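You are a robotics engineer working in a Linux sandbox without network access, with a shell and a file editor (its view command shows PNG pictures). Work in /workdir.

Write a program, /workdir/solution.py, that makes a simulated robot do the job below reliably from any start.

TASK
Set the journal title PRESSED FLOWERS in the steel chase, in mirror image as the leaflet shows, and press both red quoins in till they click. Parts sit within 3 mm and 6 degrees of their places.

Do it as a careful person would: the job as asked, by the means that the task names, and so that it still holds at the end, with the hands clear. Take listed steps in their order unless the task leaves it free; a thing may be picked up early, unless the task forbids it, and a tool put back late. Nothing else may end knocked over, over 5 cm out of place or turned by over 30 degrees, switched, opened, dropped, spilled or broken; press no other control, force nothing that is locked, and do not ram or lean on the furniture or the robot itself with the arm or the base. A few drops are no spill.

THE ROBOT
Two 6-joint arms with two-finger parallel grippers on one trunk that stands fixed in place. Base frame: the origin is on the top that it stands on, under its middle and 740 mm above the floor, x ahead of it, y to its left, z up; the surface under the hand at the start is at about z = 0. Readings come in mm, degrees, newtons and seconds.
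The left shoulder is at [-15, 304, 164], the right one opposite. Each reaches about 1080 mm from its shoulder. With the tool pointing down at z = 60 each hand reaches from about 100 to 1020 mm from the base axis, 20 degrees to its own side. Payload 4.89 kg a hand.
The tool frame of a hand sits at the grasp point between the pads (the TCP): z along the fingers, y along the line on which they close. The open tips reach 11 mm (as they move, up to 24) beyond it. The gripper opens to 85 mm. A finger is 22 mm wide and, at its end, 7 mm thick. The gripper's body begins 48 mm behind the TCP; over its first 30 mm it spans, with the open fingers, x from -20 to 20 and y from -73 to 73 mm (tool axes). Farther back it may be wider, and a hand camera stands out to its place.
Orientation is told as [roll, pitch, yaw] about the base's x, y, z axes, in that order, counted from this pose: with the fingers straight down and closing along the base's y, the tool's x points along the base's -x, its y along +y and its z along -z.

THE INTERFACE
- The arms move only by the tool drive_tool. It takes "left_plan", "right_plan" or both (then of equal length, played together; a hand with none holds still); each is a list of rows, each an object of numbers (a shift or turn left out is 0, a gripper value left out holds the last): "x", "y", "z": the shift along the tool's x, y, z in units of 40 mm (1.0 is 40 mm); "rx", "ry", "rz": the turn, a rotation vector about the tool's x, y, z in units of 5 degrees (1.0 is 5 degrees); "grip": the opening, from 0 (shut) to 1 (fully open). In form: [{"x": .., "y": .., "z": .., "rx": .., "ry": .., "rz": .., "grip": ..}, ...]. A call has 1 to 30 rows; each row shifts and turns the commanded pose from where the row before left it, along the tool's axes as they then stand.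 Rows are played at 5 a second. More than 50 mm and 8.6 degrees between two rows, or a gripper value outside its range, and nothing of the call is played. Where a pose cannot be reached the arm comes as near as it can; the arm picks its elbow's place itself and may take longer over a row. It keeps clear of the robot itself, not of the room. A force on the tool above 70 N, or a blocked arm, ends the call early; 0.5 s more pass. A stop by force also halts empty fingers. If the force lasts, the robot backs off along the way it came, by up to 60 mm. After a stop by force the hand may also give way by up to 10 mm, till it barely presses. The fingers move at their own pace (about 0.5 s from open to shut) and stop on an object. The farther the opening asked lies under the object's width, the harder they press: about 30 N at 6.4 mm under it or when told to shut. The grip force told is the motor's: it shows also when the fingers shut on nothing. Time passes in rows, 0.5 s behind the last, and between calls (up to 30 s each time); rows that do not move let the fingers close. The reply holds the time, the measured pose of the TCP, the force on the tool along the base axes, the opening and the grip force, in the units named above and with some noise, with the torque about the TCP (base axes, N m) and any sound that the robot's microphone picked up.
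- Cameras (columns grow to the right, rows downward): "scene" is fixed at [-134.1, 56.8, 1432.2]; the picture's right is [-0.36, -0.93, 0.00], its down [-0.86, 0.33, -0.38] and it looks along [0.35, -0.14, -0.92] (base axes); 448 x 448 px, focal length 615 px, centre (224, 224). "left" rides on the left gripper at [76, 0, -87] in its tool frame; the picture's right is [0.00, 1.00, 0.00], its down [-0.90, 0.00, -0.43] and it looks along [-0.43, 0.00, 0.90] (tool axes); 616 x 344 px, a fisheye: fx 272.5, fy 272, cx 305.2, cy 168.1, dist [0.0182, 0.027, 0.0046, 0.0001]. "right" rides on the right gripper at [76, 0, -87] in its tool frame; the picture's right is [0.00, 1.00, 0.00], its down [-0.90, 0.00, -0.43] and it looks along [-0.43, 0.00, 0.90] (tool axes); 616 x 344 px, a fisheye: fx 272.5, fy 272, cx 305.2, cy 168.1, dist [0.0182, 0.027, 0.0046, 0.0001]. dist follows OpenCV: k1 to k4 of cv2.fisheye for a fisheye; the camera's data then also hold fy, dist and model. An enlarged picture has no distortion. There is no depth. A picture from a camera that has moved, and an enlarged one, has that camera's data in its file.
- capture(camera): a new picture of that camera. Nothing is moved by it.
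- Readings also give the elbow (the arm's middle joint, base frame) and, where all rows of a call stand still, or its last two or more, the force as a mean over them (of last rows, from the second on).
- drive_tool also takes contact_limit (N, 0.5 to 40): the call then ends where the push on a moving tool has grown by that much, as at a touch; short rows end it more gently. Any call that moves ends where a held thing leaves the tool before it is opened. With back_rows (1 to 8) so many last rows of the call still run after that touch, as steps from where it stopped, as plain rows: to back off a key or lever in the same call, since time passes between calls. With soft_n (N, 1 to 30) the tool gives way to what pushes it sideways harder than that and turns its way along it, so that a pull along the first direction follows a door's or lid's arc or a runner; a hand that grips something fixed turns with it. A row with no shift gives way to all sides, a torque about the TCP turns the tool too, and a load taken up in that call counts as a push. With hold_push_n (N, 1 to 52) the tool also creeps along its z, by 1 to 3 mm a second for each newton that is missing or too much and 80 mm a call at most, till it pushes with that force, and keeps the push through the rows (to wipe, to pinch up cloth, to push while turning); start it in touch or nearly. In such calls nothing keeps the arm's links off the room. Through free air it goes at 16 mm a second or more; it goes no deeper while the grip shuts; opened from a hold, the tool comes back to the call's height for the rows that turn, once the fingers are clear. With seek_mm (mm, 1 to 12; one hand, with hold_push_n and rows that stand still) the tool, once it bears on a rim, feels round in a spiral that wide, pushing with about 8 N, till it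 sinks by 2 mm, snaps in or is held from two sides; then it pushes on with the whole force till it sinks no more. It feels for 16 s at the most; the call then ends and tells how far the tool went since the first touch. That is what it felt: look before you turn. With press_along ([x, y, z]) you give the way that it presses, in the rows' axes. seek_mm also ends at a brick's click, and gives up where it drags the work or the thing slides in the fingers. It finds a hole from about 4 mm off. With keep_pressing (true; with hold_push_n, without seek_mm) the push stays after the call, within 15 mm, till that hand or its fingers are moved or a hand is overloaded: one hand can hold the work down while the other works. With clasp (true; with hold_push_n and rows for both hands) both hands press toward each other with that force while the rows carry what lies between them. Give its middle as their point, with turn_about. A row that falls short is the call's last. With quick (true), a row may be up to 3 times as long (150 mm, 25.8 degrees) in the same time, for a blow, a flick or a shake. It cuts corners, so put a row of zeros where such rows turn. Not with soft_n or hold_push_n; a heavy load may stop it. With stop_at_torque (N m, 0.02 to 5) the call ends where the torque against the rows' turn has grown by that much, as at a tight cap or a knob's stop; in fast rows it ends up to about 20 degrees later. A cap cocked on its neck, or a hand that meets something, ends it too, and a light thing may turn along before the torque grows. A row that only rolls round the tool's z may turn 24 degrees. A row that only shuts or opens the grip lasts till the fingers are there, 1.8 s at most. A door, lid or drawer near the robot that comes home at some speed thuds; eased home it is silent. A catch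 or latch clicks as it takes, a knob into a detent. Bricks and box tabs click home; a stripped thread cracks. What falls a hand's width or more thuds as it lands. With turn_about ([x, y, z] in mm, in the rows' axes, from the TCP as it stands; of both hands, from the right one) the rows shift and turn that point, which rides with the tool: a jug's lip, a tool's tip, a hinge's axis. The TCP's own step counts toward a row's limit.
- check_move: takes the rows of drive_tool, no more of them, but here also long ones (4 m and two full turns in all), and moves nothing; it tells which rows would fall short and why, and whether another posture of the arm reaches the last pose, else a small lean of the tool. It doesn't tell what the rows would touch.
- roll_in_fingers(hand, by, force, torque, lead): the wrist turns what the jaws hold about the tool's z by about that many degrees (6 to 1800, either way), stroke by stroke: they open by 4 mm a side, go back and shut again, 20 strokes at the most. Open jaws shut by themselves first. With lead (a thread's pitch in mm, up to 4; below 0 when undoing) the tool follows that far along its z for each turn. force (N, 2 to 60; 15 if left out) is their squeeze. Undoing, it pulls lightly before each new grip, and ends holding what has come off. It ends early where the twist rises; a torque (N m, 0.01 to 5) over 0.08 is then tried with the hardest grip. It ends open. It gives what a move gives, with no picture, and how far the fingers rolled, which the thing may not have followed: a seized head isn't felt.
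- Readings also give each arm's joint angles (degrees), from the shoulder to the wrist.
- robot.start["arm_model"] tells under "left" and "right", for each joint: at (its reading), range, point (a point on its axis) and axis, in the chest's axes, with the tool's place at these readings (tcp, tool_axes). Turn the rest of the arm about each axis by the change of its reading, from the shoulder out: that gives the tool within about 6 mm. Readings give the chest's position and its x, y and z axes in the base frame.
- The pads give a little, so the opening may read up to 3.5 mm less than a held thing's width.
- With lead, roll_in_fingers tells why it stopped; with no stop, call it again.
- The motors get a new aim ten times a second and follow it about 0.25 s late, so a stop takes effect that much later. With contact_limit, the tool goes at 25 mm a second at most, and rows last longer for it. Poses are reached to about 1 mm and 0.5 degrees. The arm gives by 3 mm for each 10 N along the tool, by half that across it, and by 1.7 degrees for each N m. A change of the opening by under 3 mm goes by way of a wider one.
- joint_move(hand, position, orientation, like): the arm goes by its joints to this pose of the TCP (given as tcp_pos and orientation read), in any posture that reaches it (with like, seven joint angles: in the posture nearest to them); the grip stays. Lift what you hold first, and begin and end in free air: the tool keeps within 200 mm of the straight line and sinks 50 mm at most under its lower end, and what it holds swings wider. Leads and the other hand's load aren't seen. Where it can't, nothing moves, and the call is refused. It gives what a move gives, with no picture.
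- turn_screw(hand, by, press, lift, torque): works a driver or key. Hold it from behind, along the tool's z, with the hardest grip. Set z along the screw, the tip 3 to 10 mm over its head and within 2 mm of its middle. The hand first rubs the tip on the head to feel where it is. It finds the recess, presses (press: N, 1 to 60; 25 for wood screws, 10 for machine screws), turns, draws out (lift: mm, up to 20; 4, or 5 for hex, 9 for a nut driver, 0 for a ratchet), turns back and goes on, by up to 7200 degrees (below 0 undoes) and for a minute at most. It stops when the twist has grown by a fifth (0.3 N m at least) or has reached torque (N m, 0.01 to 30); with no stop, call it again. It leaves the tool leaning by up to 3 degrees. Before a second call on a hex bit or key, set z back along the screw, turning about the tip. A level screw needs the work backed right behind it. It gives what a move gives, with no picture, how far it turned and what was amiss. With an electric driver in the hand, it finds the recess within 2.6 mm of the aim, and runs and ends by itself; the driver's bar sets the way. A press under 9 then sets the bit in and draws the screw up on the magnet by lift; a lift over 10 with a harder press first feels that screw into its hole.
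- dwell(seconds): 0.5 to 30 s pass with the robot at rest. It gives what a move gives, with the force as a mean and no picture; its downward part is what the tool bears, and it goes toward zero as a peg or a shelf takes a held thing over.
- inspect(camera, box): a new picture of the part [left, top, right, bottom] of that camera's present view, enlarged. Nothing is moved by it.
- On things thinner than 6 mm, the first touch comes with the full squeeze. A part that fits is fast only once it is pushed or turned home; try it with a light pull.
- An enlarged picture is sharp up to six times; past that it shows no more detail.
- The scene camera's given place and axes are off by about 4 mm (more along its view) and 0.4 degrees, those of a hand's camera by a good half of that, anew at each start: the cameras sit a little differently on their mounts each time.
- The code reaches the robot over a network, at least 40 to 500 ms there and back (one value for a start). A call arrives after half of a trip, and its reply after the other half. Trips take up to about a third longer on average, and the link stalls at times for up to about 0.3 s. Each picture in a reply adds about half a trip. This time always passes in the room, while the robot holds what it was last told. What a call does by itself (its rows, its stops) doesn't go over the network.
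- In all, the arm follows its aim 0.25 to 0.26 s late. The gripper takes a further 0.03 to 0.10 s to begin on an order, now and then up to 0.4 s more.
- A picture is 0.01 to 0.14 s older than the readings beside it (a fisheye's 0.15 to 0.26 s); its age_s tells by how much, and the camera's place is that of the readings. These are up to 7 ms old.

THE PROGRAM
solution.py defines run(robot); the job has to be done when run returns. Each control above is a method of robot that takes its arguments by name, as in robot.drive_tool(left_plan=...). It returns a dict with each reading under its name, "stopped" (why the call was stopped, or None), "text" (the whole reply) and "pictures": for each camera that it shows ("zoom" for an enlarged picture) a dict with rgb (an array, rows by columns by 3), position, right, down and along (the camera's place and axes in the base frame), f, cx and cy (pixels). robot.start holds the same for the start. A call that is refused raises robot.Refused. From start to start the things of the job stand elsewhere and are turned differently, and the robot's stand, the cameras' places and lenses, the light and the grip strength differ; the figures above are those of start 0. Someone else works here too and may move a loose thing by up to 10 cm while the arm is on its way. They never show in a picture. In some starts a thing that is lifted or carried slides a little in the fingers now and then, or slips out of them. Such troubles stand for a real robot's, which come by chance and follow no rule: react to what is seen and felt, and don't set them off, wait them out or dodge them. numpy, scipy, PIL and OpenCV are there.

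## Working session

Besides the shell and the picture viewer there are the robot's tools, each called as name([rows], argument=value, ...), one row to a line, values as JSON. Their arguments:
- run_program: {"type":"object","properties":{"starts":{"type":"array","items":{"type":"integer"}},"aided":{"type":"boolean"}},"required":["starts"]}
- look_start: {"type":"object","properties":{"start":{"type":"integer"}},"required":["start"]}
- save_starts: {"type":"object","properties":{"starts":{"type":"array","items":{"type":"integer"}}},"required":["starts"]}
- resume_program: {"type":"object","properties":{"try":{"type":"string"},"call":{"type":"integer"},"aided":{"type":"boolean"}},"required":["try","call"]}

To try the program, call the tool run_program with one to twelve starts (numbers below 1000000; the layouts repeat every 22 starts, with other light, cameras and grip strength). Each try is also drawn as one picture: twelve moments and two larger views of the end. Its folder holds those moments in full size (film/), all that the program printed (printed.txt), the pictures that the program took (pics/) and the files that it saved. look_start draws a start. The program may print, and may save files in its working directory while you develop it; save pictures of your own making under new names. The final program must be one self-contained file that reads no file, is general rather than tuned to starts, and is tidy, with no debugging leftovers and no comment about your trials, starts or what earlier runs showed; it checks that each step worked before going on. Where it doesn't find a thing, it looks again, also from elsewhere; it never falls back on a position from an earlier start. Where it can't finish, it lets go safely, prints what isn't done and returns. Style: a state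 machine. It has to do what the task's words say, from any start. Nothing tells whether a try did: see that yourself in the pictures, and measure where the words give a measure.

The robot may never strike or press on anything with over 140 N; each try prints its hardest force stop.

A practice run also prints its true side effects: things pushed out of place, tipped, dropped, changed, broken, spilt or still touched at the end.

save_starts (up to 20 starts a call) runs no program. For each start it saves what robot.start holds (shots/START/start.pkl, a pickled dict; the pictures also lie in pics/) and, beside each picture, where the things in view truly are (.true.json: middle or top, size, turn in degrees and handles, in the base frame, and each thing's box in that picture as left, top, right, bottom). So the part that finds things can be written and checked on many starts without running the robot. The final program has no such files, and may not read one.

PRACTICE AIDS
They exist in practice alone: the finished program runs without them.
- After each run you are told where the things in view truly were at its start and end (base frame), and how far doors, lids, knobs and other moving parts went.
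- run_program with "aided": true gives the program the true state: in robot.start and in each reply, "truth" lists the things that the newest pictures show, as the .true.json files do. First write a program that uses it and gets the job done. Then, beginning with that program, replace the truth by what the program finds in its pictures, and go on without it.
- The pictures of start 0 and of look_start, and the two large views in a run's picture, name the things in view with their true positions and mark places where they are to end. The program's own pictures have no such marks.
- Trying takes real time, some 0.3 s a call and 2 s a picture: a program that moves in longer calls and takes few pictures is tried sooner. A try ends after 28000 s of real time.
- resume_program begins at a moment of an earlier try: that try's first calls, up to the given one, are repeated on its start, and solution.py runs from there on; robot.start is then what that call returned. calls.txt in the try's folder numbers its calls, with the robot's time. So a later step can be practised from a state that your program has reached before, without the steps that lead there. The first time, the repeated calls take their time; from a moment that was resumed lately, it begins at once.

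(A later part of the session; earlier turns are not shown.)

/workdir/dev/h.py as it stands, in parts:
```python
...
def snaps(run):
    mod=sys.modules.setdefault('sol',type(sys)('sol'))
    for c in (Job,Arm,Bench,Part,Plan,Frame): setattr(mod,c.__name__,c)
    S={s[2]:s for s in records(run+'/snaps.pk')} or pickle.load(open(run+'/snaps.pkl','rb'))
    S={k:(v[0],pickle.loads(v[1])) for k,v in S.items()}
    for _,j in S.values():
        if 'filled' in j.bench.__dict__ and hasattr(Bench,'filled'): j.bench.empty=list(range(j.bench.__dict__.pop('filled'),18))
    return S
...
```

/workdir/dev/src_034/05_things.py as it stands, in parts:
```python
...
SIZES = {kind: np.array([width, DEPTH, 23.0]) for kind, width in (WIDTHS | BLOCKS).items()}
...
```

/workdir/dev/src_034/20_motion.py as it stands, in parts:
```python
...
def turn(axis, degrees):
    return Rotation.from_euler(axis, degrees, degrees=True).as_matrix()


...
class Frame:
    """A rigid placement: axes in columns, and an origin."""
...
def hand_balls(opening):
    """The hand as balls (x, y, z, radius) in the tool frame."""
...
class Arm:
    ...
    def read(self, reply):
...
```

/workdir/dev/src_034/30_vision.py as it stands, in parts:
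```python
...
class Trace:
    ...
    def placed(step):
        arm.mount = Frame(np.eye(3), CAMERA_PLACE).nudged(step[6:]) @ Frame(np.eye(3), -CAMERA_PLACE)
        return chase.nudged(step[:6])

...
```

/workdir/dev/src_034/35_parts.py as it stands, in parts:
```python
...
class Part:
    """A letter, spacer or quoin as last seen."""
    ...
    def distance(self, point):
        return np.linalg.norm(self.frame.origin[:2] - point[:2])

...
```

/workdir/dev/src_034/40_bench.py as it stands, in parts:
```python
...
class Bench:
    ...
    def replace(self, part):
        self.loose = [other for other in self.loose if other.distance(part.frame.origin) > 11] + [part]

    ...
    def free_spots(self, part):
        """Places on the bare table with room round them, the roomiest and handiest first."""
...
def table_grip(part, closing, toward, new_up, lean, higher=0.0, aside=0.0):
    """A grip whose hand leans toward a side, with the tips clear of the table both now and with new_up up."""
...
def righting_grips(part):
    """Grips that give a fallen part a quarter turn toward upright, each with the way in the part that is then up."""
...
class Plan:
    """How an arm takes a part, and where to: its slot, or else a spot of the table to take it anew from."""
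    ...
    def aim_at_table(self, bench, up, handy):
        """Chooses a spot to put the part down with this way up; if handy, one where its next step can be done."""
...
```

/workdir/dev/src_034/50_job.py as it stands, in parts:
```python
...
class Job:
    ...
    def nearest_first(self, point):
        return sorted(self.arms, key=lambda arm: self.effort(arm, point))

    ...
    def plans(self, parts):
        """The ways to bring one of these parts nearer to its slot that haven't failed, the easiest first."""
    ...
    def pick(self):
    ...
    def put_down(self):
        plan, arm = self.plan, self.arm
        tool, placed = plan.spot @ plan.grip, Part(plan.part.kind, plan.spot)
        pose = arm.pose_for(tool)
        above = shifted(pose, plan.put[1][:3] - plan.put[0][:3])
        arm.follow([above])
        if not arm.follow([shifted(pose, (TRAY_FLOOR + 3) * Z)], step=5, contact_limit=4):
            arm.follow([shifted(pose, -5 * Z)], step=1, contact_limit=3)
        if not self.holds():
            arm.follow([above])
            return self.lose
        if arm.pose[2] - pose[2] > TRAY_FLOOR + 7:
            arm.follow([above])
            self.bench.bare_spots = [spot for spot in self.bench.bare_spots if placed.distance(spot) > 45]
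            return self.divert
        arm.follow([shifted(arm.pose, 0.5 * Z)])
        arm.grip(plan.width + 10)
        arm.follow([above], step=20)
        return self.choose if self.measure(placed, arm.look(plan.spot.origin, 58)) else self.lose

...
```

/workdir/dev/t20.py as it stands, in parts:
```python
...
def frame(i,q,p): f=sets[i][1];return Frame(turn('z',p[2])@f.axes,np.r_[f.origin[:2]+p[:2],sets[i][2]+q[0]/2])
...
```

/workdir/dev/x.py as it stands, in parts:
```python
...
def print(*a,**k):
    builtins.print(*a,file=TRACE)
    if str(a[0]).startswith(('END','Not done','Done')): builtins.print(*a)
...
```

```bash
cd /workdir && cat src/40_bench.py
```

```text
# --------------------------------------------------------------------------- the bench


def slots():
    """What goes where in the chase, in the leaflet's order."""
    for y, kinds in ROWS:
        end = POCKET_END
        for kind in kinds:
            yield kind, Frame.flat(end - SIZES[kind][0] / 2, y, POCKET_FLOOR + SIZES[kind][2] / 2, 0)
            end -= SIZES[kind][0]
    for y, _ in ROWS:
        yield "quoin", Frame.flat((end - POCKET_END) / 2, y, POCKET_FLOOR + SIZES["quoin"][2] / 2, 0)


SLOTS = list(slots())


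class Bench:
    """What is known of the things on the table."""

    def __init__(self):
        self.chase, self.leaflet = None, None
        self.loose, self.bare_spots = [], []
        self.empty = list(range(len(SLOTS)))        # the slots that are still to be filled

    @property
    def due(self):
        """The next part, where it is to stand."""
        return self.slot(self.empty[0])

    def slot(self, index):
        return Part(SLOTS[index][0], self.chase @ SLOTS[index][1])

    def filled(self):
        return [i for i in range(len(SLOTS)) if i not in self.empty]

    def set_parts(self):
        return [self.slot(i) for i in self.filled()]

    def suspect(self, index):
        """Notes that something may lie in or at this slot."""
        slot = self.slot(index)
        self.note([Part(slot.kind if slot.kind in TOP_TINTS else "block", slot.frame, 0)])

    def reopen(self, index):
        """Counts a slot and those behind it as empty again, unless their row is locked."""
        behind = [i for i in self.filled() if i >= index and SLOTS[i][1].origin[1] == SLOTS[index][1].origin[1]]
        if all(SLOTS[i][0] != "quoin" for i in behind):
            self.empty = sorted(self.empty + behind)
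            for i in behind:
                self.suspect(i)

    def chase_box(self, margin):
        return Box(self.chase @ Frame.flat(0, 0, CHASE_SIZE[2] / 2, 0), CHASE_SIZE, margin)

    def room(self, height):
        """The mast, the leaflet, bounds short of the walls, and a floor at this height."""
        leaflet, width = (self.leaflet, LEAFLET_WIDTH) if self.leaflet else (Frame.flat(425, 0, 0, 0), 900)
        board = leaflet @ Frame(turn("y", -LEAFLET_SLOPE), (0, 0, 0)) @ Frame.flat(LEAFLET_LENGTH / 2, 0, -70, 0)
        return [Box(Frame.flat(0, 0, height - 100, 0), (4000, 4000, 200), 0),
                Box(board, (LEAFLET_LENGTH, width, 140), 8),
                Box(Frame.flat(-18, 0, 107, 0), (190, 60, 30), 5), Box(Frame.flat(770, 0, 0, 0), (200, 4000, 3000), 0),
                *(Box(Frame.flat(0, y, 0, 0), (4000, 200, 3000), 0) for y in (-920, 920)),
                *(Box(Frame.flat(0, 0, 45, yaw), (100, 42, 90), 4) for yaw in (0, 45, 90, 135))]

    def for_travel(self):
        return self.room(36)

    def for_work(self, without=None):
        """All that the hand must keep clear of when it goes down to a part."""
        return (self.room(1.5) + [self.chase_box(0.7)] + [part.box(0.2) for part in self.set_parts()]
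                + [part.box(1 if self.on_chase(part) else 3) for part in self.loose if part is not without])

    def floors_at(self, point):
        """The heights at which a part may stand there."""
        if abs(point[1]) > 640 or not -110 < point[0] < 680:
            return ()
        if any(part.distance(point) < 20 for part in self.set_parts()):
            return POCKET_FLOOR, CHASE_SIZE[2], TYPE_TOP
        if self.chase_box(0).distance(np.r_[point[:2], 1]) < 0:
            return POCKET_FLOOR, CHASE_SIZE[2]
        return 0.0, TRAY_FLOOR

    def on_chase(self, part):
        return self.chase_box(0).distance(part.frame.origin * (1, 1, 0) + Z) < 5

    def is_loose(self, part, views):
        """Whether this is neither a part that is already set nor a red mark of the chase."""
        if part.frame.origin[2] < TYPE_TOP and any(other.distance(part.frame.origin) < 7 for other in self.set_parts()):
            return False
        x, y, _ = self.chase.inverse()(views[0].at_height(part.frame.origin, POCKET_FLOOR + 3))
        at_mark = part.kind == "quoin" and -100 < x < -55 and abs(abs(y) - ROWS[0][0]) < 14
        return not at_mark or self.due.kind == "quoin" and len(views) > 1 and part.support > 0.65

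    def parts_in(self, views, height=25.0):
        views = [view.without(self.leaflet(body("leaflet"))) for view in views]
        parts = find_parts(views, self.floors_at, height, self.set_parts())
        return [part for part in parts if self.is_loose(part, views)]

    def note(self, parts):
        """Takes in parts that were just seen, unless a better sight of the same is at hand."""
        for part in sorted(parts, key=lambda part: part.trust):
            near = [old for old in self.loose if old.distance(part.frame.origin) < 13]
            same = [old for old in near if old.distance(part.frame.origin) < 7]
            if not any(old.trust + 0.3 * bool(old.sides_seen) > part.trust + 0.2 for old in same):
                self.loose = [old for old in self.loose if old not in near] + [part]

    def renew(self, part, views):
        """Takes in pictures of a part's place; gives what lies there now, which is rather the same than not."""
        seen, floors = self.parts_in(views, max(25.0, part.corners[:, 2].max())), self.floors_at(part.frame.origin)
        found = min((other for other in seen if other.distance(part.frame.origin) < 13),
                    key=lambda other: other.distance(part.frame.origin), default=None)
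        self.forget(part)
        self.note([other for other in seen if other is not found])
        if floors and part.support and not part.askew and not (found and found.kind in GLYPHS):
            same = refit(part, views, floors)
            if same and self.is_loose(same, views) and not (found and found.support > same.support + 0.08):
                found, same.sides_seen = same, part.sides_seen
        if not found and self.due.kind == "quoin" and part.distance(self.due.frame.origin) < 7:
            found = find_in_slot(self.due, None, views[0])
        if found:
            self.replace(found)
        return found

    def replace(self, part):
        self.loose = [other for other in self.loose if other.distance(part.frame.origin) > 11] + [part]

    def forget(self, part):
        self.loose = [other for other in self.loose if other is not part]

    def doubtful(self):
        """Parts that may be something else than they seemed from afar, the likeliest first."""
        spare = collections.Counter(part.kind for part in self.loose)
        spare.subtract([SLOTS[i][0] for i in self.empty] + list(DECOYS))
        return sorted((part for part in self.loose if part.unread or not part.close and spare[part.kind] > 0),
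                      key=lambda part: -part.support - part.unread)

    def fallen(self):
        """Letters that may turn out to be the next one once they are stood up."""
        return [part for part in self.loose if part.support > 0.6 and (
            part.sides_seen if part.unread else part.kind in GLYPHS and part.kind not in DECOYS and not part.upright)]

    def crowding(self, parts):
        """Parts that may be moved, and lie so near one of these that the fingers have no room."""
        return [other for other in self.loose if not other.unread and other.kind not in DECOYS
                and any(0 < part.distance(other.frame.origin) < 42 for part in parts)]

    def map_bare_table(self, views):
        centre = np.array([290.0, 0.0, 0.0])
        picture = mosaic(views, centre, (200, 400), 2)
        coloured = (np.abs(picture @ (1, -1, 0)) > 0.14) | (picture[..., 0] == 0)
        rows, columns = np.nonzero(ndimage.distance_transform_edt(np.pad(~coloured, 1))[1:-1:10, 1:-1:10] > 11)
        self.bare_spots = list(centre + np.c_[20 * columns - 200, 20 * rows - 400, 0 * rows])

    def free_spots(self, part):
        """Places on the bare table with room round them, the roomiest and handiest first."""
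        others = [other for other in self.loose if other is not part]

        def room(spot):
            return min([other.distance(spot) - 20 for other in others] + [self.chase_box(0).distance(spot),
                       -self.leaflet.inverse()(spot)[0] - 30, np.hypot(*spot[:2]) - 140, 70])

        spots = []
        for spot in sorted(self.bare_spots, key=lambda spot: part.distance(spot) - 8 * room(spot)):
            if room(spot) > 25 and part.distance(spot) > 20 and all(np.linalg.norm(spot - s) > 45 for s in spots):
                spots.append(spot)
        return spots[:12]


# --------------------------------------------------------------------------- grasps

RISE = 42.0             # how high parts are lifted
TIPS_ABOVE_FOOT = 12.5  # so that the tips stay above the chase when the part is down in it
PADS_BEHIND = 2.5       # so that the pads stay off the part that was set before
BAR_OPENING = 38.0      # to go over a bar of the chase
PLAY = 3.0              # how far short of its place a letter or spacer goes down


def grip_frame(closing, back, tips, width):
    """The tool in a part's frame: closing along one way, coming from another, the middle of its tips at a point."""
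    return Frame(np.c_[np.cross(back, closing), closing, -back], tips + tip_reach(width) * back)


def twins(part):
    """The part's frames that look alike."""
    yaws = (0,) if part.kind in GLYPHS and part.kind != "O" else (0, 180)
    return [part.frame @ Frame.flat(0, 0, 0, yaw) for yaw in yaws]


def setting_grips(kind):
    width, _, height = SIZES[kind]
    tips = np.array([min(0, width / 2 - PAD_HALF_WIDTH - PADS_BEHIND), 0, TIPS_ABOVE_FOOT - height / 2])
    return [grip_frame(way, Z, tips, DEPTH) for way in (Y, -Y)]


def table_grip(part, closing, toward, new_up, lean, higher=0.0, aside=0.0):
    """A grip whose hand leans toward a side, with the tips clear of the table both now and with new_up up."""
    up, size = part.up, SIZES[part.kind]
    back = math.cos(math.radians(lean)) * up + math.sin(math.radians(lean)) * toward
    tips = (higher - 3 * part.askew) * up + aside * toward
    for axis in (up, new_up):
        corner = tips @ axis + np.abs(axis) @ size / 2 - PAD_HALF_WIDTH * abs(np.cross(back, closing) @ axis)
        tips = tips + axis * max(0, 3 - corner)
    return grip_frame(closing, back, tips, np.abs(closing) @ size), new_up


def righting_grips(part):
    """Grips that give a fallen part a quarter turn toward upright, each with the way in the part that is then up."""
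    if part.askew or part.unread and part.sides_seen != 4:
        better = []
    elif part.unread or part.up[2] < 0:
        better = part.sides
    else:
        better = [] if part.upright else [Z, -Z] if "spacer" in part.kind else [Z]
    return [table_grip(part, way * np.cross(part.up, new_up), new_up, new_up, lean)
            for lean in (45, 35, 55, 25, 65) for new_up in better for way in (1, -1)]


def level_grips(part):
    """Grips to take a part elsewhere as it lies, the plainest first."""
    variants = itertools.product((0, 12, -12, 24, -24, 34, -34, 44, -44), (0, 4.5, 8), (0, 6, -6))
    for variant in sorted(variants, key=lambda variant: np.abs(variant) @ (1, 3, 2)):
        for closing in part.sides:
            yield table_grip(part, closing, np.cross(closing, part.up), part.up, *variant)


def entrance(arm, tool, openings, obstacles, load, rise=RISE):
    """The arm's pose for this frame of the tool, and one above it with a clear way between them; or None."""
    pose = arm.pose_for(tool)
    if all(arm.clearance(pose, obstacles, opening) >= 0 for opening in openings):
        for way, carried in ((Z, None), (-tool.axes[:, 2], load)):
            above = shifted(pose, way * rise / way[2])
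            if arm.clearance(np.linspace(pose, above, 7)[1:], obstacles, max(openings), carried) >= 0:
                return pose, above
    return None


class Plan:
    """How an arm takes a part, and where to: its slot, or else a spot of the table to take it anew from."""

    def __init__(self, bench, arm, part, frame, grip, name):
        self.arm, self.part, self.grip, self.name = arm, part, grip, name
        self.width = np.abs(grip.axes[:, 1]) @ SIZES[part.kind]
        self.pick, self.put, self.spot = None, None, None
        obstacles, narrowest = bench.for_work(part), SIZES[part.kind].min() if part.vague else self.width
        for play in (18, 12, 8) if part.vague else (12, 9, 6):
            self.opening = self.width + play
            self.pick = entrance(arm, frame @ grip, (self.opening, narrowest), obstacles, self.load)
            if self.pick:
                break

    @property
    def load(self):
        return self.grip.inverse()(body(self.part.kind))

    @property
    def allowance(self):
        """How far short the hand may stop, as on a tray's rim, with enough of the part still between the pads."""
        tips = (self.part.frame @ self.grip)([(x, 0, tip_reach(self.width)) for x in (-PAD_HALF_WIDTH, PAD_HALF_WIDTH)])
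        return max(3, self.part.corners[:, 2].max() - tips[:, 2].min() - 7)

    def aim_at_slot(self, bench):
        tool = bench.due.frame @ Frame.flat(0 if self.part.kind == "quoin" else -PLAY, 0, 0, 0) @ self.grip
        self.spot, obstacles = None, bench.for_work(self.part)
        self.put = entrance(self.arm, tool, (DEPTH + 8, DEPTH), obstacles, self.load, RISE - POCKET_FLOOR)
        return self.put

    def aim_at_table(self, bench, up, handy):
        """Chooses a spot to put the part down with this way up; if handy, one where its next step can be done."""
        kind, obstacles, arms = self.part.kind, bench.for_work(self.part), (self.arm, self.arm.other)
        across = unit(np.cross(self.grip.axes[:, 1], up))
        rest, height = np.array([across, np.cross(up, across), up]), np.abs(up) @ SIZES[kind] / 2
        openings = self.width + 10, self.width
        for spot in bench.free_spots(self.part):
            for yaw in sorted(range(0, 360, 30), key=lambda yaw: abs(wrap(yaw - self.pick[0][5]))):
                self.spot = Frame(turn("z", yaw) @ rest, spot + height * Z)
                self.put = entrance(self.arm, self.spot @ self.grip, openings, obstacles, self.load)
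                if self.put and (not handy or can_go_on(bench, arms, self.part, self.spot)):
                    return self.put
        return None


def setting_plans(bench, arms, part):
    """The ways to take an upright part straight to the next slot."""
    for arm, frame, (i, grip) in itertools.product(arms, twins(part), enumerate(setting_grips(part.kind))):
        plan = Plan(bench, arm, part, frame, grip, (arm.name, i, *np.round((frame @ grip).axes[:2, 0]).tolist()))
        if plan.pick and plan.aim_at_slot(bench):
            yield plan


def can_go_on(bench, arms, part, frame):
    """Whether a part that is put down with this frame can be set or stood up from there, if it has to be."""
    placed, bench = copy.copy(part), copy.copy(bench)
    placed.frame = frame
    bench.forget(part)
    if placed.upright and placed.kind == bench.due.kind:
        return any(setting_plans(bench, arms, placed))
    grips = righting_grips(placed)[:12]
    return not grips or any(Plan(bench, arm, placed, frame, grip, None).pick for grip, _ in grips for arm in arms)


def shifting_plans(bench, arms, part):
    """The ways to take a part to a spot of the table, first those that right it."""
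    in_vain, grips = 0, itertools.chain(righting_grips(part), level_grips(part))
    for (grip, up), arm in ((way, arm) for way in grips for arm in arms):
        tool = part.frame @ grip
        name = arm.name, round(grip.origin @ part.up), *np.round(tool.axes[:2, ::2] * 2).ravel().tolist()
        plan = Plan(bench, arm, part, part.frame, grip, name)
        if plan.pick and plan.aim_at_table(bench, up, handy=in_vain < 5):
            yield plan
        elif plan.pick:
            in_vain += 1
        if in_vain > 9:
            return


def room_at_slots(bench, arms, chase):
    """The room that a hand has to spare at the tightest of the empty slots, if the chase lies there."""
    def room(arm, tool):
        pose = arm.pose_for(tool)
        return arm.clearance([pose, shifted(pose, RISE * Z)], bench.room(-50), DEPTH + 8)

    return min(max(room(arm, chase @ frame @ grip) for arm in arms for grip in setting_grips(kind))
               for kind, frame in (SLOTS[i] for i in bench.empty))


def drawing_plans(bench, arms, leeway):
    """The ways (arm, grip, shift) to draw the chase by a bar to where the hands have room, the shortest first."""
    obstacles = bench.room(1.5) + [part.box(3) for part in bench.loose + bench.set_parts()]
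    grips = [grip_frame(way, Z, (x, y, POCKET_FLOOR + 3), DEPTH)
             for x in (0, -20, 20, -40, 40, -55, 55) for y in BARS for way in (Y, -Y)]
    shifts = [length * turn("z", yaw) @ X for length in range(15, leeway + 1, 15) for yaw in range(0, 360, 30)]
    rooms = [room_at_slots(bench, arms, Frame(np.eye(3), shift) @ bench.chase) for shift in shifts]
    options = sorted(zip(rooms, shifts),
                     key=lambda option: (-min(option[0], 7), np.linalg.norm(option[1]) - option[0] / 9))
    for room, shift in options:
        if room > 0 and all(bench.chase_box(0).distance(part.corners - shift).min() > 2
                            for part in bench.loose if not bench.on_chase(part)):
            for grip, arm in itertools.product(grips, arms):
                way_in = entrance(arm, bench.chase @ grip, (BAR_OPENING,), obstacles, None)
                if way_in and arm.clearance(shifted(way_in[0], shift), bench.room(1.5), BAR_OPENING) >= 0:
                    yield arm, grip, shift
```

```bash
cd /workdir && cat dev/h.py && cat src/20_motion.py
```

```text
import pickle,glob,sys,time
exec(''.join(open(f).read() for f in sorted(glob.glob('/workdir/'+__import__('os').environ.get('SRC','src')+'/*.py'))))
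np.set_printoptions(precision=2,suppress=True,linewidth=160)
class Fake:
    def __init__(s,n): s.name=n;s.mount=Frame(np.eye(3),np.zeros(3));s.opening=85
def load(f,opening=85):
    log,truth=pickle.load(open(f+'/look.pkl','rb'))
    arms={n:Fake(n) for n in ('left','right')};V=[]
    for e in log:
        tag,a,pose,p=e[:4]
        arms[a].pose=pose;arms[a].opening=e[4] if len(e)>4 else opening;v=View(p,arms[a]);v.tag=tag;v.rgb=p['rgb'];V.append(v)
    for a in arms.values():
        S=[v for v in V if v.arm is a and v.tag=='survey']
        if S: a.table=table_colour(S)
    return arms,V,truth
RUNS=['runs/008_start7']+sorted(glob.glob('runs/010_*'))
def draw(v,items,sc=1):
    im=np.ascontiguousarray(v.rgb[...,::-1]);im=cv2.resize(im,None,fx=sc,fy=sc,interpolation=cv2.INTER_CUBIC)
    for kind,fr,*txt in items:
        for t,l,*c in outlines(kind,fr,v):
            cv2.polylines(im,[np.round(((v.project(fr(l[:2] if c==[1] else l))+.5)*sc-.5)*16).astype(np.int32)],True,(0,255,255),1,cv2.LINE_AA,4)
        if txt: cv2.putText(im,str(txt[0]),tuple((v.project(fr.origin)*sc+(10,-14)).astype(int).tolist()),0,.5,(255,255,255),1)
    return im
def sheet(ims,cols,sc=1,out='dev/v.png'):
    ims=list(ims)
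    while len(ims)%cols: ims.append(ims[0]*0)
    cv2.imwrite(out,cv2.resize(np.vstack([np.hstack(ims[i:i+cols]) for i in range(0,len(ims),cols)]),None,fx=sc,fy=sc,interpolation=cv2.INTER_AREA))
def records(pat):
    for name in sorted(glob.glob(pat)):
        with open(name,'rb') as f:
            while True:
                try: yield pickle.load(f)
                except Exception: break
def snaps(run):
    mod=sys.modules.setdefault('sol',type(sys)('sol'))
    for c in (Job,Arm,Bench,Part,Plan,Frame): setattr(mod,c.__name__,c)
    S={s[2]:s for s in records(run+'/snaps.pk')} or pickle.load(open(run+'/snaps.pkl','rb'))
    S={k:(v[0],pickle.loads(v[1])) for k,v in S.items()}
    for _,j in S.values():
        if 'filled' in j.bench.__dict__ and hasattr(Bench,'filled'): j.bench.empty=list(range(j.bench.__dict__.pop('filled'),18))
    return S
class Lazy(View):
    def __getattr__(s,k):
        if k not in ('rgb','logs','free') : raise AttributeError(k)
        s.rgb=cv2.imdecode(s.png,1);s.logs=np.log(s.rgb.astype(np.float32)+4);s.free=np.ones(s.logs.shape[:2],np.uint8)
        balls=hand_balls(s.opening)
        for side in (-1,1):
            finger=balls[(side*balls[:,1]>0)&(balls[:,2]>-40)]
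            s.free=s.without(s.tool(np.vstack([finger[:,:3]+finger[:,3:]*w for w in np.vstack([np.eye(3),-np.eye(3)])]))).free
        return s.__dict__[k]
    def drop(s):
        for k in ('rgb','logs','free'): s.__dict__.pop(k,None)
    def without(s,*b): s.free;return View.without(s,*b)
def looks(run):
    S=snaps(run);out=[]
    for n,state,d in list(records(run+'/looks?.pk')) or pickle.load(open(run+'/looks.pkl','rb')):
        k=max(k for k in S if k<n);job=S[k][1];last=S[max(S)][1]
        arm=[a for a in last.arms if a.name==d['arm']][0]
        v=Lazy.__new__(Lazy);v.arm=arm;v.tool=Frame(*d['tool']);v.lens=Frame(*d['lens']);v.focal=d['focal'];v.centre=d['centre'];v.png=d['logs']
        v.n=n;v.state=state;v.job=job;v.opening=d['opening'];v.run=run;out.append(v)
    return out

# --------------------------------------------------------------------------- geometry
# A tool pose is (x, y, z, roll, pitch, yaw); its yaw is not wrapped, so it also tells the wrist's turn.


def wrap(degrees):
    return (degrees + 180.0) % 360.0 - 180.0


def unit(v):
    return v / np.linalg.norm(v, axis=-1, keepdims=True)


def turn(axis, degrees):
    return Rotation.from_euler(axis, degrees, degrees=True).as_matrix()


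def heading(v):
    return math.degrees(math.atan2(v[1], v[0]))


def axes_of(pose):
    return turn("xyz", np.asarray(pose, float)[..., 3:]) @ TOOL_DOWN


def shifted(pose, by):
    return np.r_[pose[:3] + by, pose[3:]]


def tip_reach(opening):
    """How far the finger tips stand beyond the TCP."""
    return 24.3 - 57.2 + math.sqrt(57.2 ** 2 - (opening / 2 - 6.2) ** 2)


class Frame:
    """A rigid placement: axes in columns, and an origin."""

    def __init__(self, axes, origin):
        self.axes = np.asarray(axes, float)
        self.origin = np.asarray(origin, float)

    @classmethod
    def flat(cls, x, y, z, yaw):
        return cls(turn("z", yaw), (x, y, z))

    @classmethod
    def tool(cls, pose):
        return cls(axes_of(pose), pose[:3])

    @property
    def yaw(self):
        return heading(self.axes[:, 0])

    def __call__(self, points):
        return np.asarray(points, float) @ self.axes.T + self.origin

    def __matmul__(self, other):
        return Frame(self.axes @ other.axes, self(other.origin))

    def inverse(self):
        return Frame(self.axes.T, -self.origin @ self.axes)

    def nudged(self, step):
        """Shifted by step[:3] and turned about its origin by the rotation vector step[3:] (radians)."""
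        return Frame(cv2.Rodrigues(np.array(step[3:], float))[0] @ self.axes, self.origin + step[:3])


class Box:
    """An obstacle, with the distance to keep from it."""

    def __init__(self, frame, size, margin):
        self.frame, self.half, self.margin = frame, np.asarray(size, float) / 2, margin

    def distance(self, points):
        over = np.abs((points - self.frame.origin) @ self.frame.axes) - self.half
        return np.linalg.norm(np.maximum(over, 0), axis=-1) + np.minimum(over.max(-1), 0)


def capsule_distance(points, start, end, radius):
    """Points (poses, n, 3) against one capsule for each pose."""
    start, along = start[..., None, :], (end - start)[..., None, :]
    share = np.clip(((points - start) * along).sum(-1) / (along * along).sum(-1), 0, 1)
    return np.linalg.norm(points - start - share[..., None] * along, axis=-1) - radius


def hand_balls(opening):
    """The hand as balls (x, y, z, radius) in the tool frame."""
    tip, half = tip_reach(opening), opening / 2
    balls = [(0, 0, -70, 24), (0, 0, -105, 42), (0, 0, -140, 42), (83, 0, -98, 23), (55, 0, -115, 14),
             (-44, -10, -92, 20), (-44, 10, -92, 20)]
    for s in (-1, 1):
        for x in (-10.5, -5.5, 0, 5.5, 10.5):
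            for y, back in ((0.5, 0.5), (6.5, 0.5), (0.5, 8), (9.5, 8), (0.5, 16), (13, 16), (13, 26)):
                balls.append((x, s * (half + y), tip - back, 0.5))
        for x in (-8, 8):
            balls += [(x, s * (half + 17), tip - 46, 13), (x, s * (half / 2 + 37), tip - 68, 13),
                      (x, s * 60, -66, 14), (x, s * 35, -70, 14)]
    return np.array(balls, float)


def interpolate(path, step, swing):
    """Poses along a path of way points, at most step mm and swing degrees apart."""
    poses = [path[0]]
    for a, b in zip(path[:-1], path[1:]):
        count = math.ceil(max(np.linalg.norm(b[:3] - a[:3]) / step, np.linalg.norm(b[3:] - a[3:]) / swing, 1))
        poses += list(np.linspace(a, b, count + 1)[1:])
    return np.array(poses)


def rows_along(poses):
    """The rows of drive_tool that lead from the first pose through the others."""
    axes, rows = axes_of(poses), []
    for i in range(len(poses) - 1):
        shift = (poses[i + 1, :3] - poses[i, :3]) @ axes[i] / 40
        spin = Rotation.from_matrix(axes[i].T @ axes[i + 1]).as_rotvec(degrees=True) / 5
        rows.append(dict(zip(("x", "y", "z", "rx", "ry", "rz"), map(float, np.r_[shift, spin]))))
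    return rows


# --------------------------------------------------------------------------- arms


class Arm:
    """One arm: its readings, its shape for collision tests and its moves."""

    def __init__(self, robot, name):
        self.robot, self.name = robot, name
        self.side = 1 if name == "left" else -1
        self.base = np.add(robot.start["chest position"], robot.start["arm_model"][name]["point"][0])
        self.park = np.r_[self.base[:2] + (220, self.side * 290), 290, 0, 0, self.side * 90]
        self.mount = Frame(np.eye(3), np.zeros(3))      # the true camera in the frame of the given one
        self.table = None                               # the table's colour in this arm's camera
        self.other = None
        self.clicked = False                            # whether a quoin has clicked home, and not popped out since
        self.read(robot.start)
        self.stance = self.pose                         # where it waits while the other arm works

    def read(self, reply):
        self.pose = self.unwound(np.r_[reply[self.name + "_tcp_pos"], reply[self.name + "_orientation"]])
        self.opening = reply[self.name + "_opening"]
        self.loaded = self.opening > 5 and reply[self.name + "_grip_force"] > 5
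        self.force = np.linalg.norm(reply[self.name + "_ft_force"])
        self.stopped = bool(reply.get("stopped"))
        heard = reply.get("heard") or ""
        self.clicked = (self.clicked or "snap" in heard) and "pop" not in heard

    def solve(self, poses):
        """For each pose: how far it is within the joints' ranges, the last joint's angle, the links as capsules."""
        poses = np.atleast_2d(poses)
        axes, up = axes_of(poses), np.array([0.0, 0.0, 1.0])
        tool_x, tool_z = axes[:, :, 0], axes[:, :, 2]
        hub = poses[:, :3] - 242 * tool_z
        out = hub - self.base
        radius = np.hypot(out[:, 0], out[:, 1])
        bearing = np.arctan2(out[:, 1], out[:, 0]) + self.side * np.arcsin(np.minimum(134 / radius, 1))
        ahead = np.c_[np.cos(bearing), np.sin(bearing), 0 * bearing]
        aside = self.side * np.cross(ahead, up)
        link = unit(self.side * np.cross(aside, tool_z))
        wrist = hub - 100 * link
        far, high = ((wrist - self.base) * ahead).sum(1), wrist[:, 2] - self.base[2]
        span = np.hypot(far, high)
        bend = np.arccos(np.clip((span ** 2 - 425 ** 2 - 392 ** 2) / (2 * 425 * 392), -1, 1))
        lean = np.arctan2(far, high) - np.arctan2(392 * np.sin(bend), 425 + 392 * np.cos(bend))
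        elbow = self.base + 425 * (np.sin(lean)[:, None] * ahead + np.cos(lean)[:, None] * up)
        rough = poses[:, 5] - np.degrees(bearing)
        exact = np.degrees(np.arctan2((np.cross(link, tool_x) * tool_z).sum(1), -(link * tool_x).sum(1)))
        twist = rough + wrap(exact - rough)
        slack = np.min([radius - 175, span - 150, 795 - span, far - 20, 164 - np.abs(twist),
                        np.degrees(lean) + 88, 50 - np.degrees(np.arcsin(np.abs((aside * tool_z).sum(1))))], axis=0)
        foot = self.base * (1, 1, 0) + 0 * ahead
        links = [(foot, foot + 45 * up, 78), (foot + 60 * up, foot + 175 * up, 62),
                 (self.base + 38 * aside, self.base + 155 * aside, 62),
                 (self.base + 138 * aside, elbow + 138 * aside, 52), (elbow + 155 * aside, elbow + 10 * aside, 60),
                 (elbow + 7 * aside, wrist - 127 * aside, 42), (wrist - 145 * aside, wrist, 42),
                 (wrist, hub, 42), (hub - 20 * tool_z, hub + 100 * tool_z, 42)]
        return slack, twist, links

    def unwound(self, pose):
        """The same pose with the yaw that the last joint can take."""
        pose = np.array(pose, float)
        pose[5] -= 360 * round(self.solve(pose)[1][0] / 360)
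        return pose

    def pose_for(self, tool):
        angles = Rotation.from_matrix(tool.axes @ TOOL_DOWN).as_euler("xyz", degrees=True)
        return self.unwound(np.r_[tool.origin, angles])

    def capsules(self):
        """The waiting arm, with its hand."""
        tool = Frame.tool(self.stance)
        links = [(a[0], b[0], radius) for a, b, radius in self.solve(self.stance)[2]]
        return links + [(tool((0, 0, -40)), tool((0, 0, -100)), 80), (tool((0, 0, -110)), tool((83, 0, -98)), 30)]

    def clearance(self, poses, obstacles, opening, load=None):
        """The least room to spare over these poses; below 0 where one is out of reach or too near something."""
        poses = np.atleast_2d(poses)
        slack, _, links = self.solve(poses)
        room = slack.min()
        if room < 0:
            return room
        balls = hand_balls(opening)
        if load is not None:
            balls = np.vstack([balls, np.c_[load, np.zeros(len(load))]])
        hand = np.einsum("nij,kj->nki", axes_of(poses), balls[:, :3]) + poses[:, None, :3]
        counts = (4, 10, 4, 10, 5, 3, 4)
        limbs = np.concatenate([np.linspace(a, b, n, axis=1) for (a, b, _), n in zip(links[2:], counts)], axis=1)
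        girth = np.repeat([radius for _, _, radius in links[2:]], counts)
        points, radii = np.concatenate([limbs, hand], axis=1), np.r_[girth, balls[:, 3]]
        for first, own in ((sum(counts[:4]), links[:3]), (sum(counts[:6]), [links[3], links[5]])):
            for link in own:
                room = min(room, (capsule_distance(points[:, first:], *link) - radii[first:]).min() - 15)
        for link in self.other.capsules() + [MAST_POLE]:
            room = min(room, (capsule_distance(points, *link) - radii).min() - 30)
        for box in obstacles:
            if room < 0:
                break
            low = points[..., 2] - radii < box.frame.origin[2] + np.abs(box.frame.axes[2]) @ box.half + 30
            if low.any():
                gaps = box.distance(points[low]) - np.broadcast_to(radii, low.shape)[low]
                room = min(room, gaps.min() - box.margin)
        return room

    def arc(self, a, b):
        """Way points from a to b that swing round the arm's base."""
        ends = [p[:2] - self.base[:2] for p in (a, b)]
        radii = np.linspace(*np.linalg.norm(ends, axis=1), 7)
        angles = np.radians(np.linspace(*map(heading, ends), 7))
        path = np.linspace(a, b, 7)
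        path[:, :2] = self.base[:2] + radii[:, None] * np.c_[np.cos(angles), np.sin(angles)]
        return list(path)

    def routes(self, start, goal, obstacles, opening, load=None):
        """Clear paths from start to goal, the plainest first."""
        floor = min(0, self.clearance(start, obstacles, opening, load) - 0.5)
        if self.clearance(goal, obstacles, opening, load) < floor:
            return

        def leg(a, b):
            for path in ([a, b], self.arc(a, b)):
                if self.clearance(interpolate(path, 15, 8), obstacles, opening, load) >= floor:
                    return path[1:]
            return None

        height, middle = max(start[2], goal[2]), (start[5] + goal[5]) / 2
        options = [[], [np.r_[start[:2], height, start[3:]], np.r_[goal[:2], height, goal[3:]]]]
        hubs = [np.array(xy) * (1, self.side) for xy in ((300, 0), (330, 180), (250, -150), (400, 350), (350, -330))]
        hubs.sort(key=lambda xy: np.linalg.norm(xy - start[:2]) + np.linalg.norm(xy - goal[:2]))
        for lift in (0, 60, 150):
            above = [np.r_[p[:2], height + lift, p[3:]] for p in (start, goal)]
            for xy in hubs:
                at = np.r_[xy, height + lift]
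                for via in ([np.r_[at, 0, 0, middle]], [np.r_[at, start[3:]], np.r_[at, goal[3:]]]):
                    options += [via, [above[0]] + via + [above[1]]] if lift else [via]
        for via in options:
            path = [start]
            for stop in via + [goal]:
                more = leg(path[-1], stop) if np.abs(stop - path[-1]).max() > 1e-6 else []
                if more is None:
                    break
                path += more
            else:
                yield path

    def allows(self, path):
        """Whether the robot's own test lets the arm follow the path."""
        poses = interpolate(path, 150, 40)[:31]
        return "fall short" not in self.robot.check_move(**{self.name + "_plan": rows_along(poses)})["text"]

    def drive(self, rows, **options):
        """Plays the rows; tells whether the tool was stopped, or has met something at their very end."""
        limit = self.force + options.get("contact_limit", np.inf) + 1.5
        for first in range(0, len(rows), 30):
            self.read(self.robot.drive_tool(**{self.name + "_plan": rows[first:first + 30]}, **options))
            self.stopped |= self.force > limit
            if self.stopped:
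                break
        return self.stopped

    def follow(self, path, step=45.0, opening=None, **options):
        """Goes from where the tool stands through the way points, and comes to rest."""
        rows = rows_along(interpolate([self.pose] + list(path), step, 8.0)) + [{}]
        if opening is not None:
            rows[0]["grip"] = opening / FULL_OPENING
        return self.drive(rows, **options)

    def settle(self, pose, within):
        """Corrects what the last move has left over; tells whether the tool is then near that pose."""
        for _ in range(3):
            if np.linalg.norm(self.pose[:3] - pose[:3]) < within and np.abs(self.pose[3:] - pose[3:]).max() < within:
                return True
            if self.follow([pose], contact_limit=6):
                return False
        return np.abs(self.pose - pose).max() < within + 1.5

    def grip(self, opening):
        self.drive([{"grip": opening / FULL_OPENING}, {}])

    def look(self, point, radius):
        """An enlarged picture of what lies within radius of a point."""
        ray = (Frame.tool(self.pose) @ Frame(CAMERA_AXES, CAMERA_PLACE)).inverse()(point)
        pixel = FISHEYE_CENTRE + FISHEYE_FOCAL * math.atan2(np.hypot(*ray[:2]), ray[2]) * unit(ray[:2] + 1e-9)
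        half = FISHEYE_FOCAL * math.atan2(radius, np.linalg.norm(ray))
        pixel = np.clip(pixel, (half + 1, 12), FISHEYE_SIZE - (half + 2, 12))
        box = np.round(np.r_[pixel - (half, 10), pixel + (half, 10)]).astype(int).tolist()
        return View(self.robot.inspect(camera=self.name, box=box)["pictures"]["zoom"], self)
```

```bash
cd /workdir && cat > dev/t142.py <<'E'
exec(open('dev/h.py').read())
S=snaps('runs/034_start142')
print([k for k in S if 360<k<460])
for k in (367,400,426):
    name,job=S[k]; b=job.bench
    print(k,name,b.chase.origin,b.chase.yaw,'leaflet',b.leaflet.origin,[ (a.name,a.base,a.stance) for a in job.arms])
    part=[p for p in b.loose if p.kind=='F'][0]
    print(' loose',[(p.kind,p.frame.origin.round().tolist()) for p in b.loose])
    print(' part',part.frame.origin,part.up,part.frame.axes)
    print(' spots',[s[:2].tolist() for s in b.free_spots(part)], len(b.bare_spots))
    arms=job.nearest_first(part.frame.origin)
    for (grip,up) in righting_grips(part):
        for arm in arms:
            t=time.time()
            pl=Plan(b,arm,part,part.frame,grip,None)
            if pl.pick:
                r1=pl.aim_at_table(b,up,True); r2=pl.aim_at_table(b,up,False)
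                print('  ',arm.name,pl.pick[0],bool(r1),bool(r2),round(time.time()-t,1))
E
python3 dev/t142.py
```

```text
[367, 379, 386, 388, 400, 408, 412, 414, 426, 434, 440, 442, 454]
367 approach [258.63  45.06   0.  ] -90.74819408925069 leaflet [431.24 123.72   0.  ] [('left', array([ 59.9, 419.9, 164.1]), array([279.9, 709.9, 290. ,   0. ,   0. ,  90. ])), ('right', array([  59.9, -420.1,  164.1]), array([ 279.9, -710.1,  290. ,    0. ,    0. ,  -90. ]))]
 loose [('O', [394.0, 370.0, 12.0]), ('E', [300.0, 375.0, 12.0]), ('L', [314.0, 282.0, 12.0]), ('quoin', [478.0, -183.0, 10.0]), ('T', [271.0, -200.0, 12.0]), ('B', [324.0, 346.0, 12.0]), ('quoin', [178.0, -249.0, 16.0]), ('S', [284.0, -372.0, 12.0]), ('W', [232.0, -215.0, 18.0]), ('narrow spacer', [41.0, -101.0, 10.0]), ('R', [89.0, 86.0, 12.0]), ('F', [72.0, 176.0, 8.0])]
 part [ 72.18 176.37   7.75] [ 1.  0. -0.] [[-0.   -0.94 -0.34]
 [-0.    0.34 -0.94]
 [ 1.    0.   -0.  ]]
 spots [[130.0, 140.0], [170.0, -140.0], [170.0, 100.0], [170.0, 40.0], [170.0, -80.0], [230.0, -140.0], [350.0, 160.0], [150.0, -340.0], [350.0, -80.0], [350.0, 100.0], [350.0, 40.0], [290.0, -140.0]] 267
400 approach [258.63  45.06   0.  ] -90.74819408925069 leaflet [431.24 123.72   0.  ] [('left', array([ 59.9, 419.9, 164.1]), array([279.9, 709.9, 290. ,   0. ,   0. ,  90. ])), ('right', array([  59.9, -420.1,  164.1]), array([ 279.9, -710.1,  290. ,    0. ,    0. ,  -90. ]))]
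 loose [('O', [394.0, 370.0, 12.0]), ('E', [300.0, 375.0, 12.0]), ('L', [314.0, 282.0, 12.0]), ('quoin', [478.0, -183.0, 10.0]), ('T', [271.0, -200.0, 12.0]), ('B', [324.0, 346.0, 12.0]), ('quoin', [178.0, -249.0, 16.0]), ('S', [284.0, -372.0, 12.0]), ('W', [232.0, -215.0, 18.0]), ('narrow spacer', [41.0, -101.0, 10.0]), ('R', [89.0, 86.0, 12.0]), ('F', [131.0, 139.0, 8.0])]
 part [130.55 139.42   7.9 ] [1. 0. 0.] [[ 0.   -0.87 -0.49]
 [ 0.    0.49 -0.87]
 [ 1.    0.    0.  ]]
 spots [[150.0, 120.0], [170.0, -140.0], [170.0, 60.0], [170.0, -80.0], [230.0, -140.0], [350.0, 160.0], [170.0, 0.0], [150.0, -340.0], [350.0, -80.0], [350.0, 100.0], [350.0, 40.0], [290.0, -140.0]] 267
   left [ 124.81  129.33   29.66    0.     25.   -119.61] False False 0.3
426 approach [258.63  45.06   0.  ] -90.74819408925069 leaflet [431.24 123.72   0.  ] [('left', array([ 59.9, 419.9, 164.1]), array([279.9, 709.9, 290. ,   0. ,   0. ,  90. ])), ('right', array([  59.9, -420.1,  164.1]), array([ 279.9, -710.1,  290. ,    0. ,    0. ,  -90. ]))]
 loose [('O', [394.0, 370.0, 12.0]), ('E', [300.0, 375.0, 12.0]), ('L', [314.0, 282.0, 12.0]), ('quoin', [478.0, -183.0, 10.0]), ('T', [271.0, -200.0, 12.0]), ('B', [324.0, 346.0, 12.0]), ('quoin', [178.0, -249.0, 16.0]), ('S', [284.0, -372.0, 12.0]), ('W', [232.0, -215.0, 18.0]), ('narrow spacer', [41.0, -101.0, 10.0]), ('R', [89.0, 86.0, 12.0]), ('F', [150.0, 120.0, 8.0])]
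 part [150.1  119.52   7.9 ] [1. 0. 0.] [[ 0.   -0.86 -0.51]
 [ 0.    0.51 -0.86]
 [ 1.    0.    0.  ]]
 spots [[130.0, 140.0], [170.0, -140.0], [170.0, 100.0], [170.0, 40.0], [230.0, -140.0], [170.0, -80.0], [350.0, 160.0], [150.0, -340.0], [350.0, -80.0], [350.0, 100.0], [350.0, 40.0], [290.0, -140.0]] 267
   left [ 144.21  109.5    29.66    0.     25.   -120.45] False False 0.3
```

```bash
cd /workdir && cat > dev/t142b.py <<'E'
exec(open('dev/h.py').read())
S=snaps('runs/034_start142')
name,job=S[400]; b=job.bench
part=[p for p in b.loose if p.kind=='F'][0]
def above(part,grip,axis):
    w=np.abs(grip.axes[:,1])@SIZES[part.kind]
    return min((grip(hand_balls(o)[:,:3])@axis-hand_balls(o)[:,3]).min() for o in (w,w+10))+np.abs(axis)@SIZES[part.kind]/2
for kind in ('F','W','narrow spacer','wide spacer','quoin'):
  for R in (turn('y',90),turn('x',90),turn('x',180)):
    p=Part(kind,Frame(R,(200,200,8)))
    print(kind,p.up.round(),[(round(above(p,g,p.up)),round(above(p,g,u))) for g,u in righting_grips(p)][:40])
E
python3 dev/t142b.py
```

```text
F [-1.  0.  0.] [(3, 4), (3, 4), (3, -9), (3, 3), (3, 5), (-9, 5), (3, -34), (3, 2), (2, 7), (-34, 7)]
F [0. 1. 0.] [(4, 4), (4, 4), (6, -9), (6, 3), (3, 5), (-9, 5), (8, -34), (8, 2), (2, 7), (-34, 7)]
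F [ 0.  0. -1.] [(4, 3), (4, 3), (4, 4), (4, 4), (4, 3), (4, 3), (4, 4), (4, 4), (5, -9), (5, 3), (5, -9), (5, 3), (5, -9), (5, 3), (5, -9), (5, 3), (3, 3), (-9, 3), (3, 6), (-9, 6), (3, 3), (-9, 3), (3, 6), (-9, 6), (7, -34), (7, 2), (7, -34), (7, 2), (7, -34), (7, 2), (7, -34), (7, 2), (2, 3), (-34, 3), (2, 8), (-34, 8), (2, 3), (-34, 3), (2, 8), (-34, 8)]
W [-1.  0.  0.] [(4, 4), (4, 4), (6, -9), (6, 3), (3, 5), (-9, 5), (8, -34), (8, 2), (2, 7), (-34, 7)]
W [0. 1. 0.] [(4, 4), (4, 4), (6, -9), (6, 3), (3, 5), (-9, 5), (8, -34), (8, 2), (2, 7), (-34, 7)]
W [ 0.  0. -1.] [(4, 4), (4, 4), (4, 4), (4, 4), (4, 4), (4, 4), (4, 4), (4, 4), (5, -9), (5, 3), (5, -9), (5, 3), (5, -9), (5, 3), (5, -9), (5, 3), (3, 6), (-9, 6), (3, 6), (-9, 6), (3, 6), (-9, 6), (3, 6), (-9, 6), (7, -34), (7, 2), (7, -34), (7, 2), (7, -34), (7, 2), (7, -34), (7, 2), (2, 8), (-34, 8), (2, 8), (-34, 8), (2, 8), (-34, 8), (2, 8), (-34, 8)]
narrow spacer [-1.  0.  0.] [(3, 3), (3, 3), (3, 3), (3, 3), (3, -9), (3, 3), (3, -9), (3, 3), (3, 4), (-9, 4), (3, 4), (-9, 4), (3, -34), (3, 2), (3, -34), (3, 2), (2, 6), (-34, 6), (2, 6), (-34, 6)]
narrow spacer [0. 1. 0.] [(4, 3), (4, 3), (4, 3), (4, 3), (6, -9), (6, 3), (6, -9), (6, 3), (3, 4), (-9, 4), (3, 4), (-9, 4), (8, -34), (8, 2), (8, -34), (8, 2), (2, 6), (-34, 6), (2, 6), (-34, 6)]
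narrow spacer [ 0. -0.  1.] []
wide spacer [-1.  0.  0.] [(3, 3), (3, 3), (3, 3), (3, 3), (3, -9), (3, 3), (3, -9), (3, 3), (3, 4), (-9, 4), (3, 4), (-9, 4), (5, -34), (5, 2), (5, -34), (5, 2), (2, 6), (-34, 6), (2, 6), (-34, 6)]
wide spacer [0. 1. 0.] [(4, 3), (4, 3), (4, 3), (4, 3), (6, -9), (6, 3), (6, -9), (6, 3), (3, 4), (-9, 4), (3, 4), (-9, 4), (8, -34), (8, 2), (8, -34), (8, 2), (2, 6), (-34, 6), (2, 6), (-34, 6)]
wide spacer [ 0. -0.  1.] []
quoin [-1.  0.  0.] [(3, 3), (3, 3), (3, -9), (3, 3), (3, 4), (-9, 4), (3, -34), (3, 2), (2, 6), (-34, 6)]
quoin [0. 1. 0.] [(4, 3), (4, 3), (6, -9), (6, 3), (3, 4), (-9, 4), (8, -34), (8, 2), (2, 6), (-34, 6)]
quoin [ 0.  0. -1.] [(3, 3), (3, 3), (3, 4), (3, 4), (3, 3), (3, 3), (3, 4), (3, 4), (4, -9), (4, 3), (4, -9), (4, 3), (4, -9), (4, 3), (4, -9), (4, 3), (3, 3), (-9, 3), (3, 6), (-9, 6), (3, 3), (-9, 3), (3, 6), (-9, 6), (6, -34), (6, 2), (6, -34), (6, 2), (6, -34), (6, 2), (6, -34), (6, 2), (2, 3), (-34, 3), (2, 8), (-34, 8), (2, 3), (-34, 3), (2, 8), (-34, 8)]
```

```bash
cd /workdir && cat dev/ed.py && python3 - <<'E'
import re
p='src/40_bench.py'; s=open(p).read()
a='''    return [table_grip(part, way * np.cross(part.up, new_up), new_up, new_up, lean)
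            for lean in (45, 35, 55, 25, 65) for new_up in better for way in (1, -1)]
'''
b='''    # Toward its camera's side the hand can lean by 45 degrees at most, both before the turn and after it.
    return [table_grip(part, way * np.cross(part.up, new_up), new_up, new_up, 45 + way * more)
            for more in (0, 10, 20) for new_up in better for way in (1, -1)]
'''
assert a in s; s=s.replace(a,b)
a='''    def free_spots(self, part):
'''
b='''    def retire_spots(self, part, radius):
        self.bare_spots = [spot for spot in self.bare_spots if part.distance(spot) > radius]

    def free_spots(self, part):
'''
assert a in s; s=s.replace(a,b)
open(p,'w').write(s)
p='src/50_job.py'; s=open(p).read()
a='''            self.bench.bare_spots = [spot for spot in self.bench.bare_spots if placed.distance(spot) > 45]
            return self.divert
'''
b='''            self.bench.retire_spots(placed, 45)
            return self.divert
        self.bench.retire_spots(placed, 30)     # so that a part doesn't go to and fro between two awkward spots
'''
assert a in s; s=s.replace(a,b)
open(p,'w').write(s)
E
cat > dev/t142c.py <<'E'
exec(open('dev/h.py').read())
S=snaps('runs/034_start142')
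for k in (367,400,426):
    name,job=S[k]; b=job.bench
    for it in range(5):
        part=[p for p in b.loose if p.kind=='F'][0]
        t=time.time()
        pl=next(job.plans([part]),None)
        print(k,it,part.frame.origin,part.up.round(),'->',pl and (pl.arm.name,pl.pick[0],pl.put[0],pl.spot is None),round(time.time()-t,1))
        if not pl or pl.spot is None: break
        part.frame=pl.spot; b.retire_spots(part,30)
E
python3 dev/t142c.py; grep -n "class Part" -A60 src/35_parts.py | head -90
```

```text
def sub(f,a,b,n=1):
    f='/workdir/'+f;s=open(f).read();assert s.count(a)>=1,(f,a);assert n==0 or s.count(a)==n,(f,a,s.count(a));open(f,'w').write(s.replace(a,b))
def between(f,a,b,new):
    f='/workdir/'+f;s=open(f).read();i=s.index(a);j=s.index(b,i) if b else len(s);open(f,'w').write(s[:i]+new+s[j:])
367 0 [ 72.18 176.37   7.75] [ 1.  0. -0.] -> ('left', array([ 72.18, 176.37,  31.76,   0.  ,  -0.  ,  70.18]), array([130.  , 140.  ,  31.76,   0.  ,   0.  ,  90.  ]), False) 0.2
367 1 [130.   140.     7.75] [1. 0. 0.] -> ('left', array([130.  , 125.72,  28.97,   0.  , -35.  ,  90.  ]), array([168.38, 110.61,  25.78,  -0.  ,  55.  ,  30.  ]), False) 0.1
367 2 [150.  100.   11.5] [0. 0. 1.] -> ('left', array([145.02,  97.12,  36.51,   0.  ,   0.  ,  30.  ]), array([232.85, -14.11,  40.51,   0.  ,   0.  , -90.75]), True) 0.1
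400 0 [130.55 139.42   7.9 ] [1. 0. 0.] -> ('left', array([130.55, 139.42,  31.91,   0.  ,   0.  ,  60.39]), array([150.  , 120.  ,  31.76,   0.  ,   0.  ,  90.  ]), False) 0.2
400 1 [150.   120.     7.75] [1. 0. 0.] -> ('left', array([150.  , 103.03,  27.75,   0.  ,  45.  , -90.  ]), array([ 170.  , -120.  ,   28.47,    0.  ,  -45.  ,  -90.  ]), False) 0.1
400 2 [ 170.  -140.    11.5] [0. 0. 1.] -> ('left', array([ 170.  , -145.75,   36.51,    0.  ,    0.  ,   90.  ]), array([232.85, -14.11,  40.51,   0.  ,   0.  , -90.75]), True) 0.1
426 0 [150.1  119.52   7.9 ] [1. 0. 0.] -> ('left', array([150.1 , 119.52,  31.91,   0.  ,   0.  ,  59.55]), array([130.  , 140.  ,  31.76,   0.  ,   0.  ,  90.  ]), False) 0.3
426 1 [130.   140.     7.75] [1. 0. 0.] -> ('left', array([130.  , 125.72,  28.97,   0.  , -35.  ,  90.  ]), array([168.38, 110.61,  25.78,  -0.  ,  55.  ,  30.  ]), False) 0.1
426 2 [150.  100.   11.5] [0. 0. 1.] -> ('left', array([145.02,  97.12,  36.51,   0.  ,   0.  ,  30.  ]), array([232.85, -14.11,  40.51,   0.  ,   0.  , -90.75]), True) 0.1
5:class Part:
6-    """A letter, spacer or quoin as last seen."""
7-
8-    def __init__(self, kind, frame, support=1.0, scale=0.0):
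9-        if "spacer" in kind and frame.axes[2, 2] < 0:       # it is the same either way up
10-            frame = frame @ Frame(turn("x", 180), np.zeros(3))
11-        self.kind, self.frame, self.support = kind, frame, support
12-        self.close = scale > 3.2        # seen from near enough to be grasped
13-        self.sides_seen = None          # from how many sides it was examined, if it was
14-
15-    @property
16-    def corners(self):
17-        return self.frame(body(self.kind))
18-
19-    @property
20-    def upright(self):
21-        return self.frame.axes[2, 2] > 0.99
22-
23-    @property
24-    def askew(self):
25-        return np.abs(self.frame.axes[2]).max() < 0.99
26-
27-    @property
28-    def up(self):
29-        """The way in the part that points up."""
30-        return self.frame.axes[2] if self.askew else np.round(self.frame.axes[2])
31-
32-    @property
33-    def sides(self):
34-        """The four level ways in the part that are nearest to the normals of its faces."""
35-        normals = sorted(np.vstack([np.eye(3), -np.eye(3)]), key=lambda normal: abs(normal @ self.up))
36-        return [unit(normal - (normal @ self.up) * self.up) for normal in normals[:4]]
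37-
38-    @property
39-    def unread(self):
40-        return self.kind in BLOCKS
41-
42-    @property
43-    def vague(self):
44-        """Whether it is unknown how wide it will be between the fingers."""
45-        return self.askew or self.unread
46-
47-    @property
48-    def trust(self):
49-        return self.support + 0.5 * (not self.unread) + 0.3 * self.close
50-
51-    def may_be(self, kind):
52-        return self.kind == kind or self.unread and kind not in TOP_TINTS
53-
54-    def box(self, margin):
55-        return Box(self.frame, SIZES[self.kind], margin)
56-
57-    def distance(self, point):
58-        return np.linalg.norm(self.frame.origin[:2] - point[:2])
59-
60-    def fills(self, slot):
61-        return self.distance(slot.frame.origin) < 2.6 and abs(wrap(self.frame.yaw - slot.frame.yaw)) < 4
62-
63-
64-def resting(kind, frame, view, floor):
65-    """The frame, moved along the camera's ray till the part stands on the floor at this height."""
```

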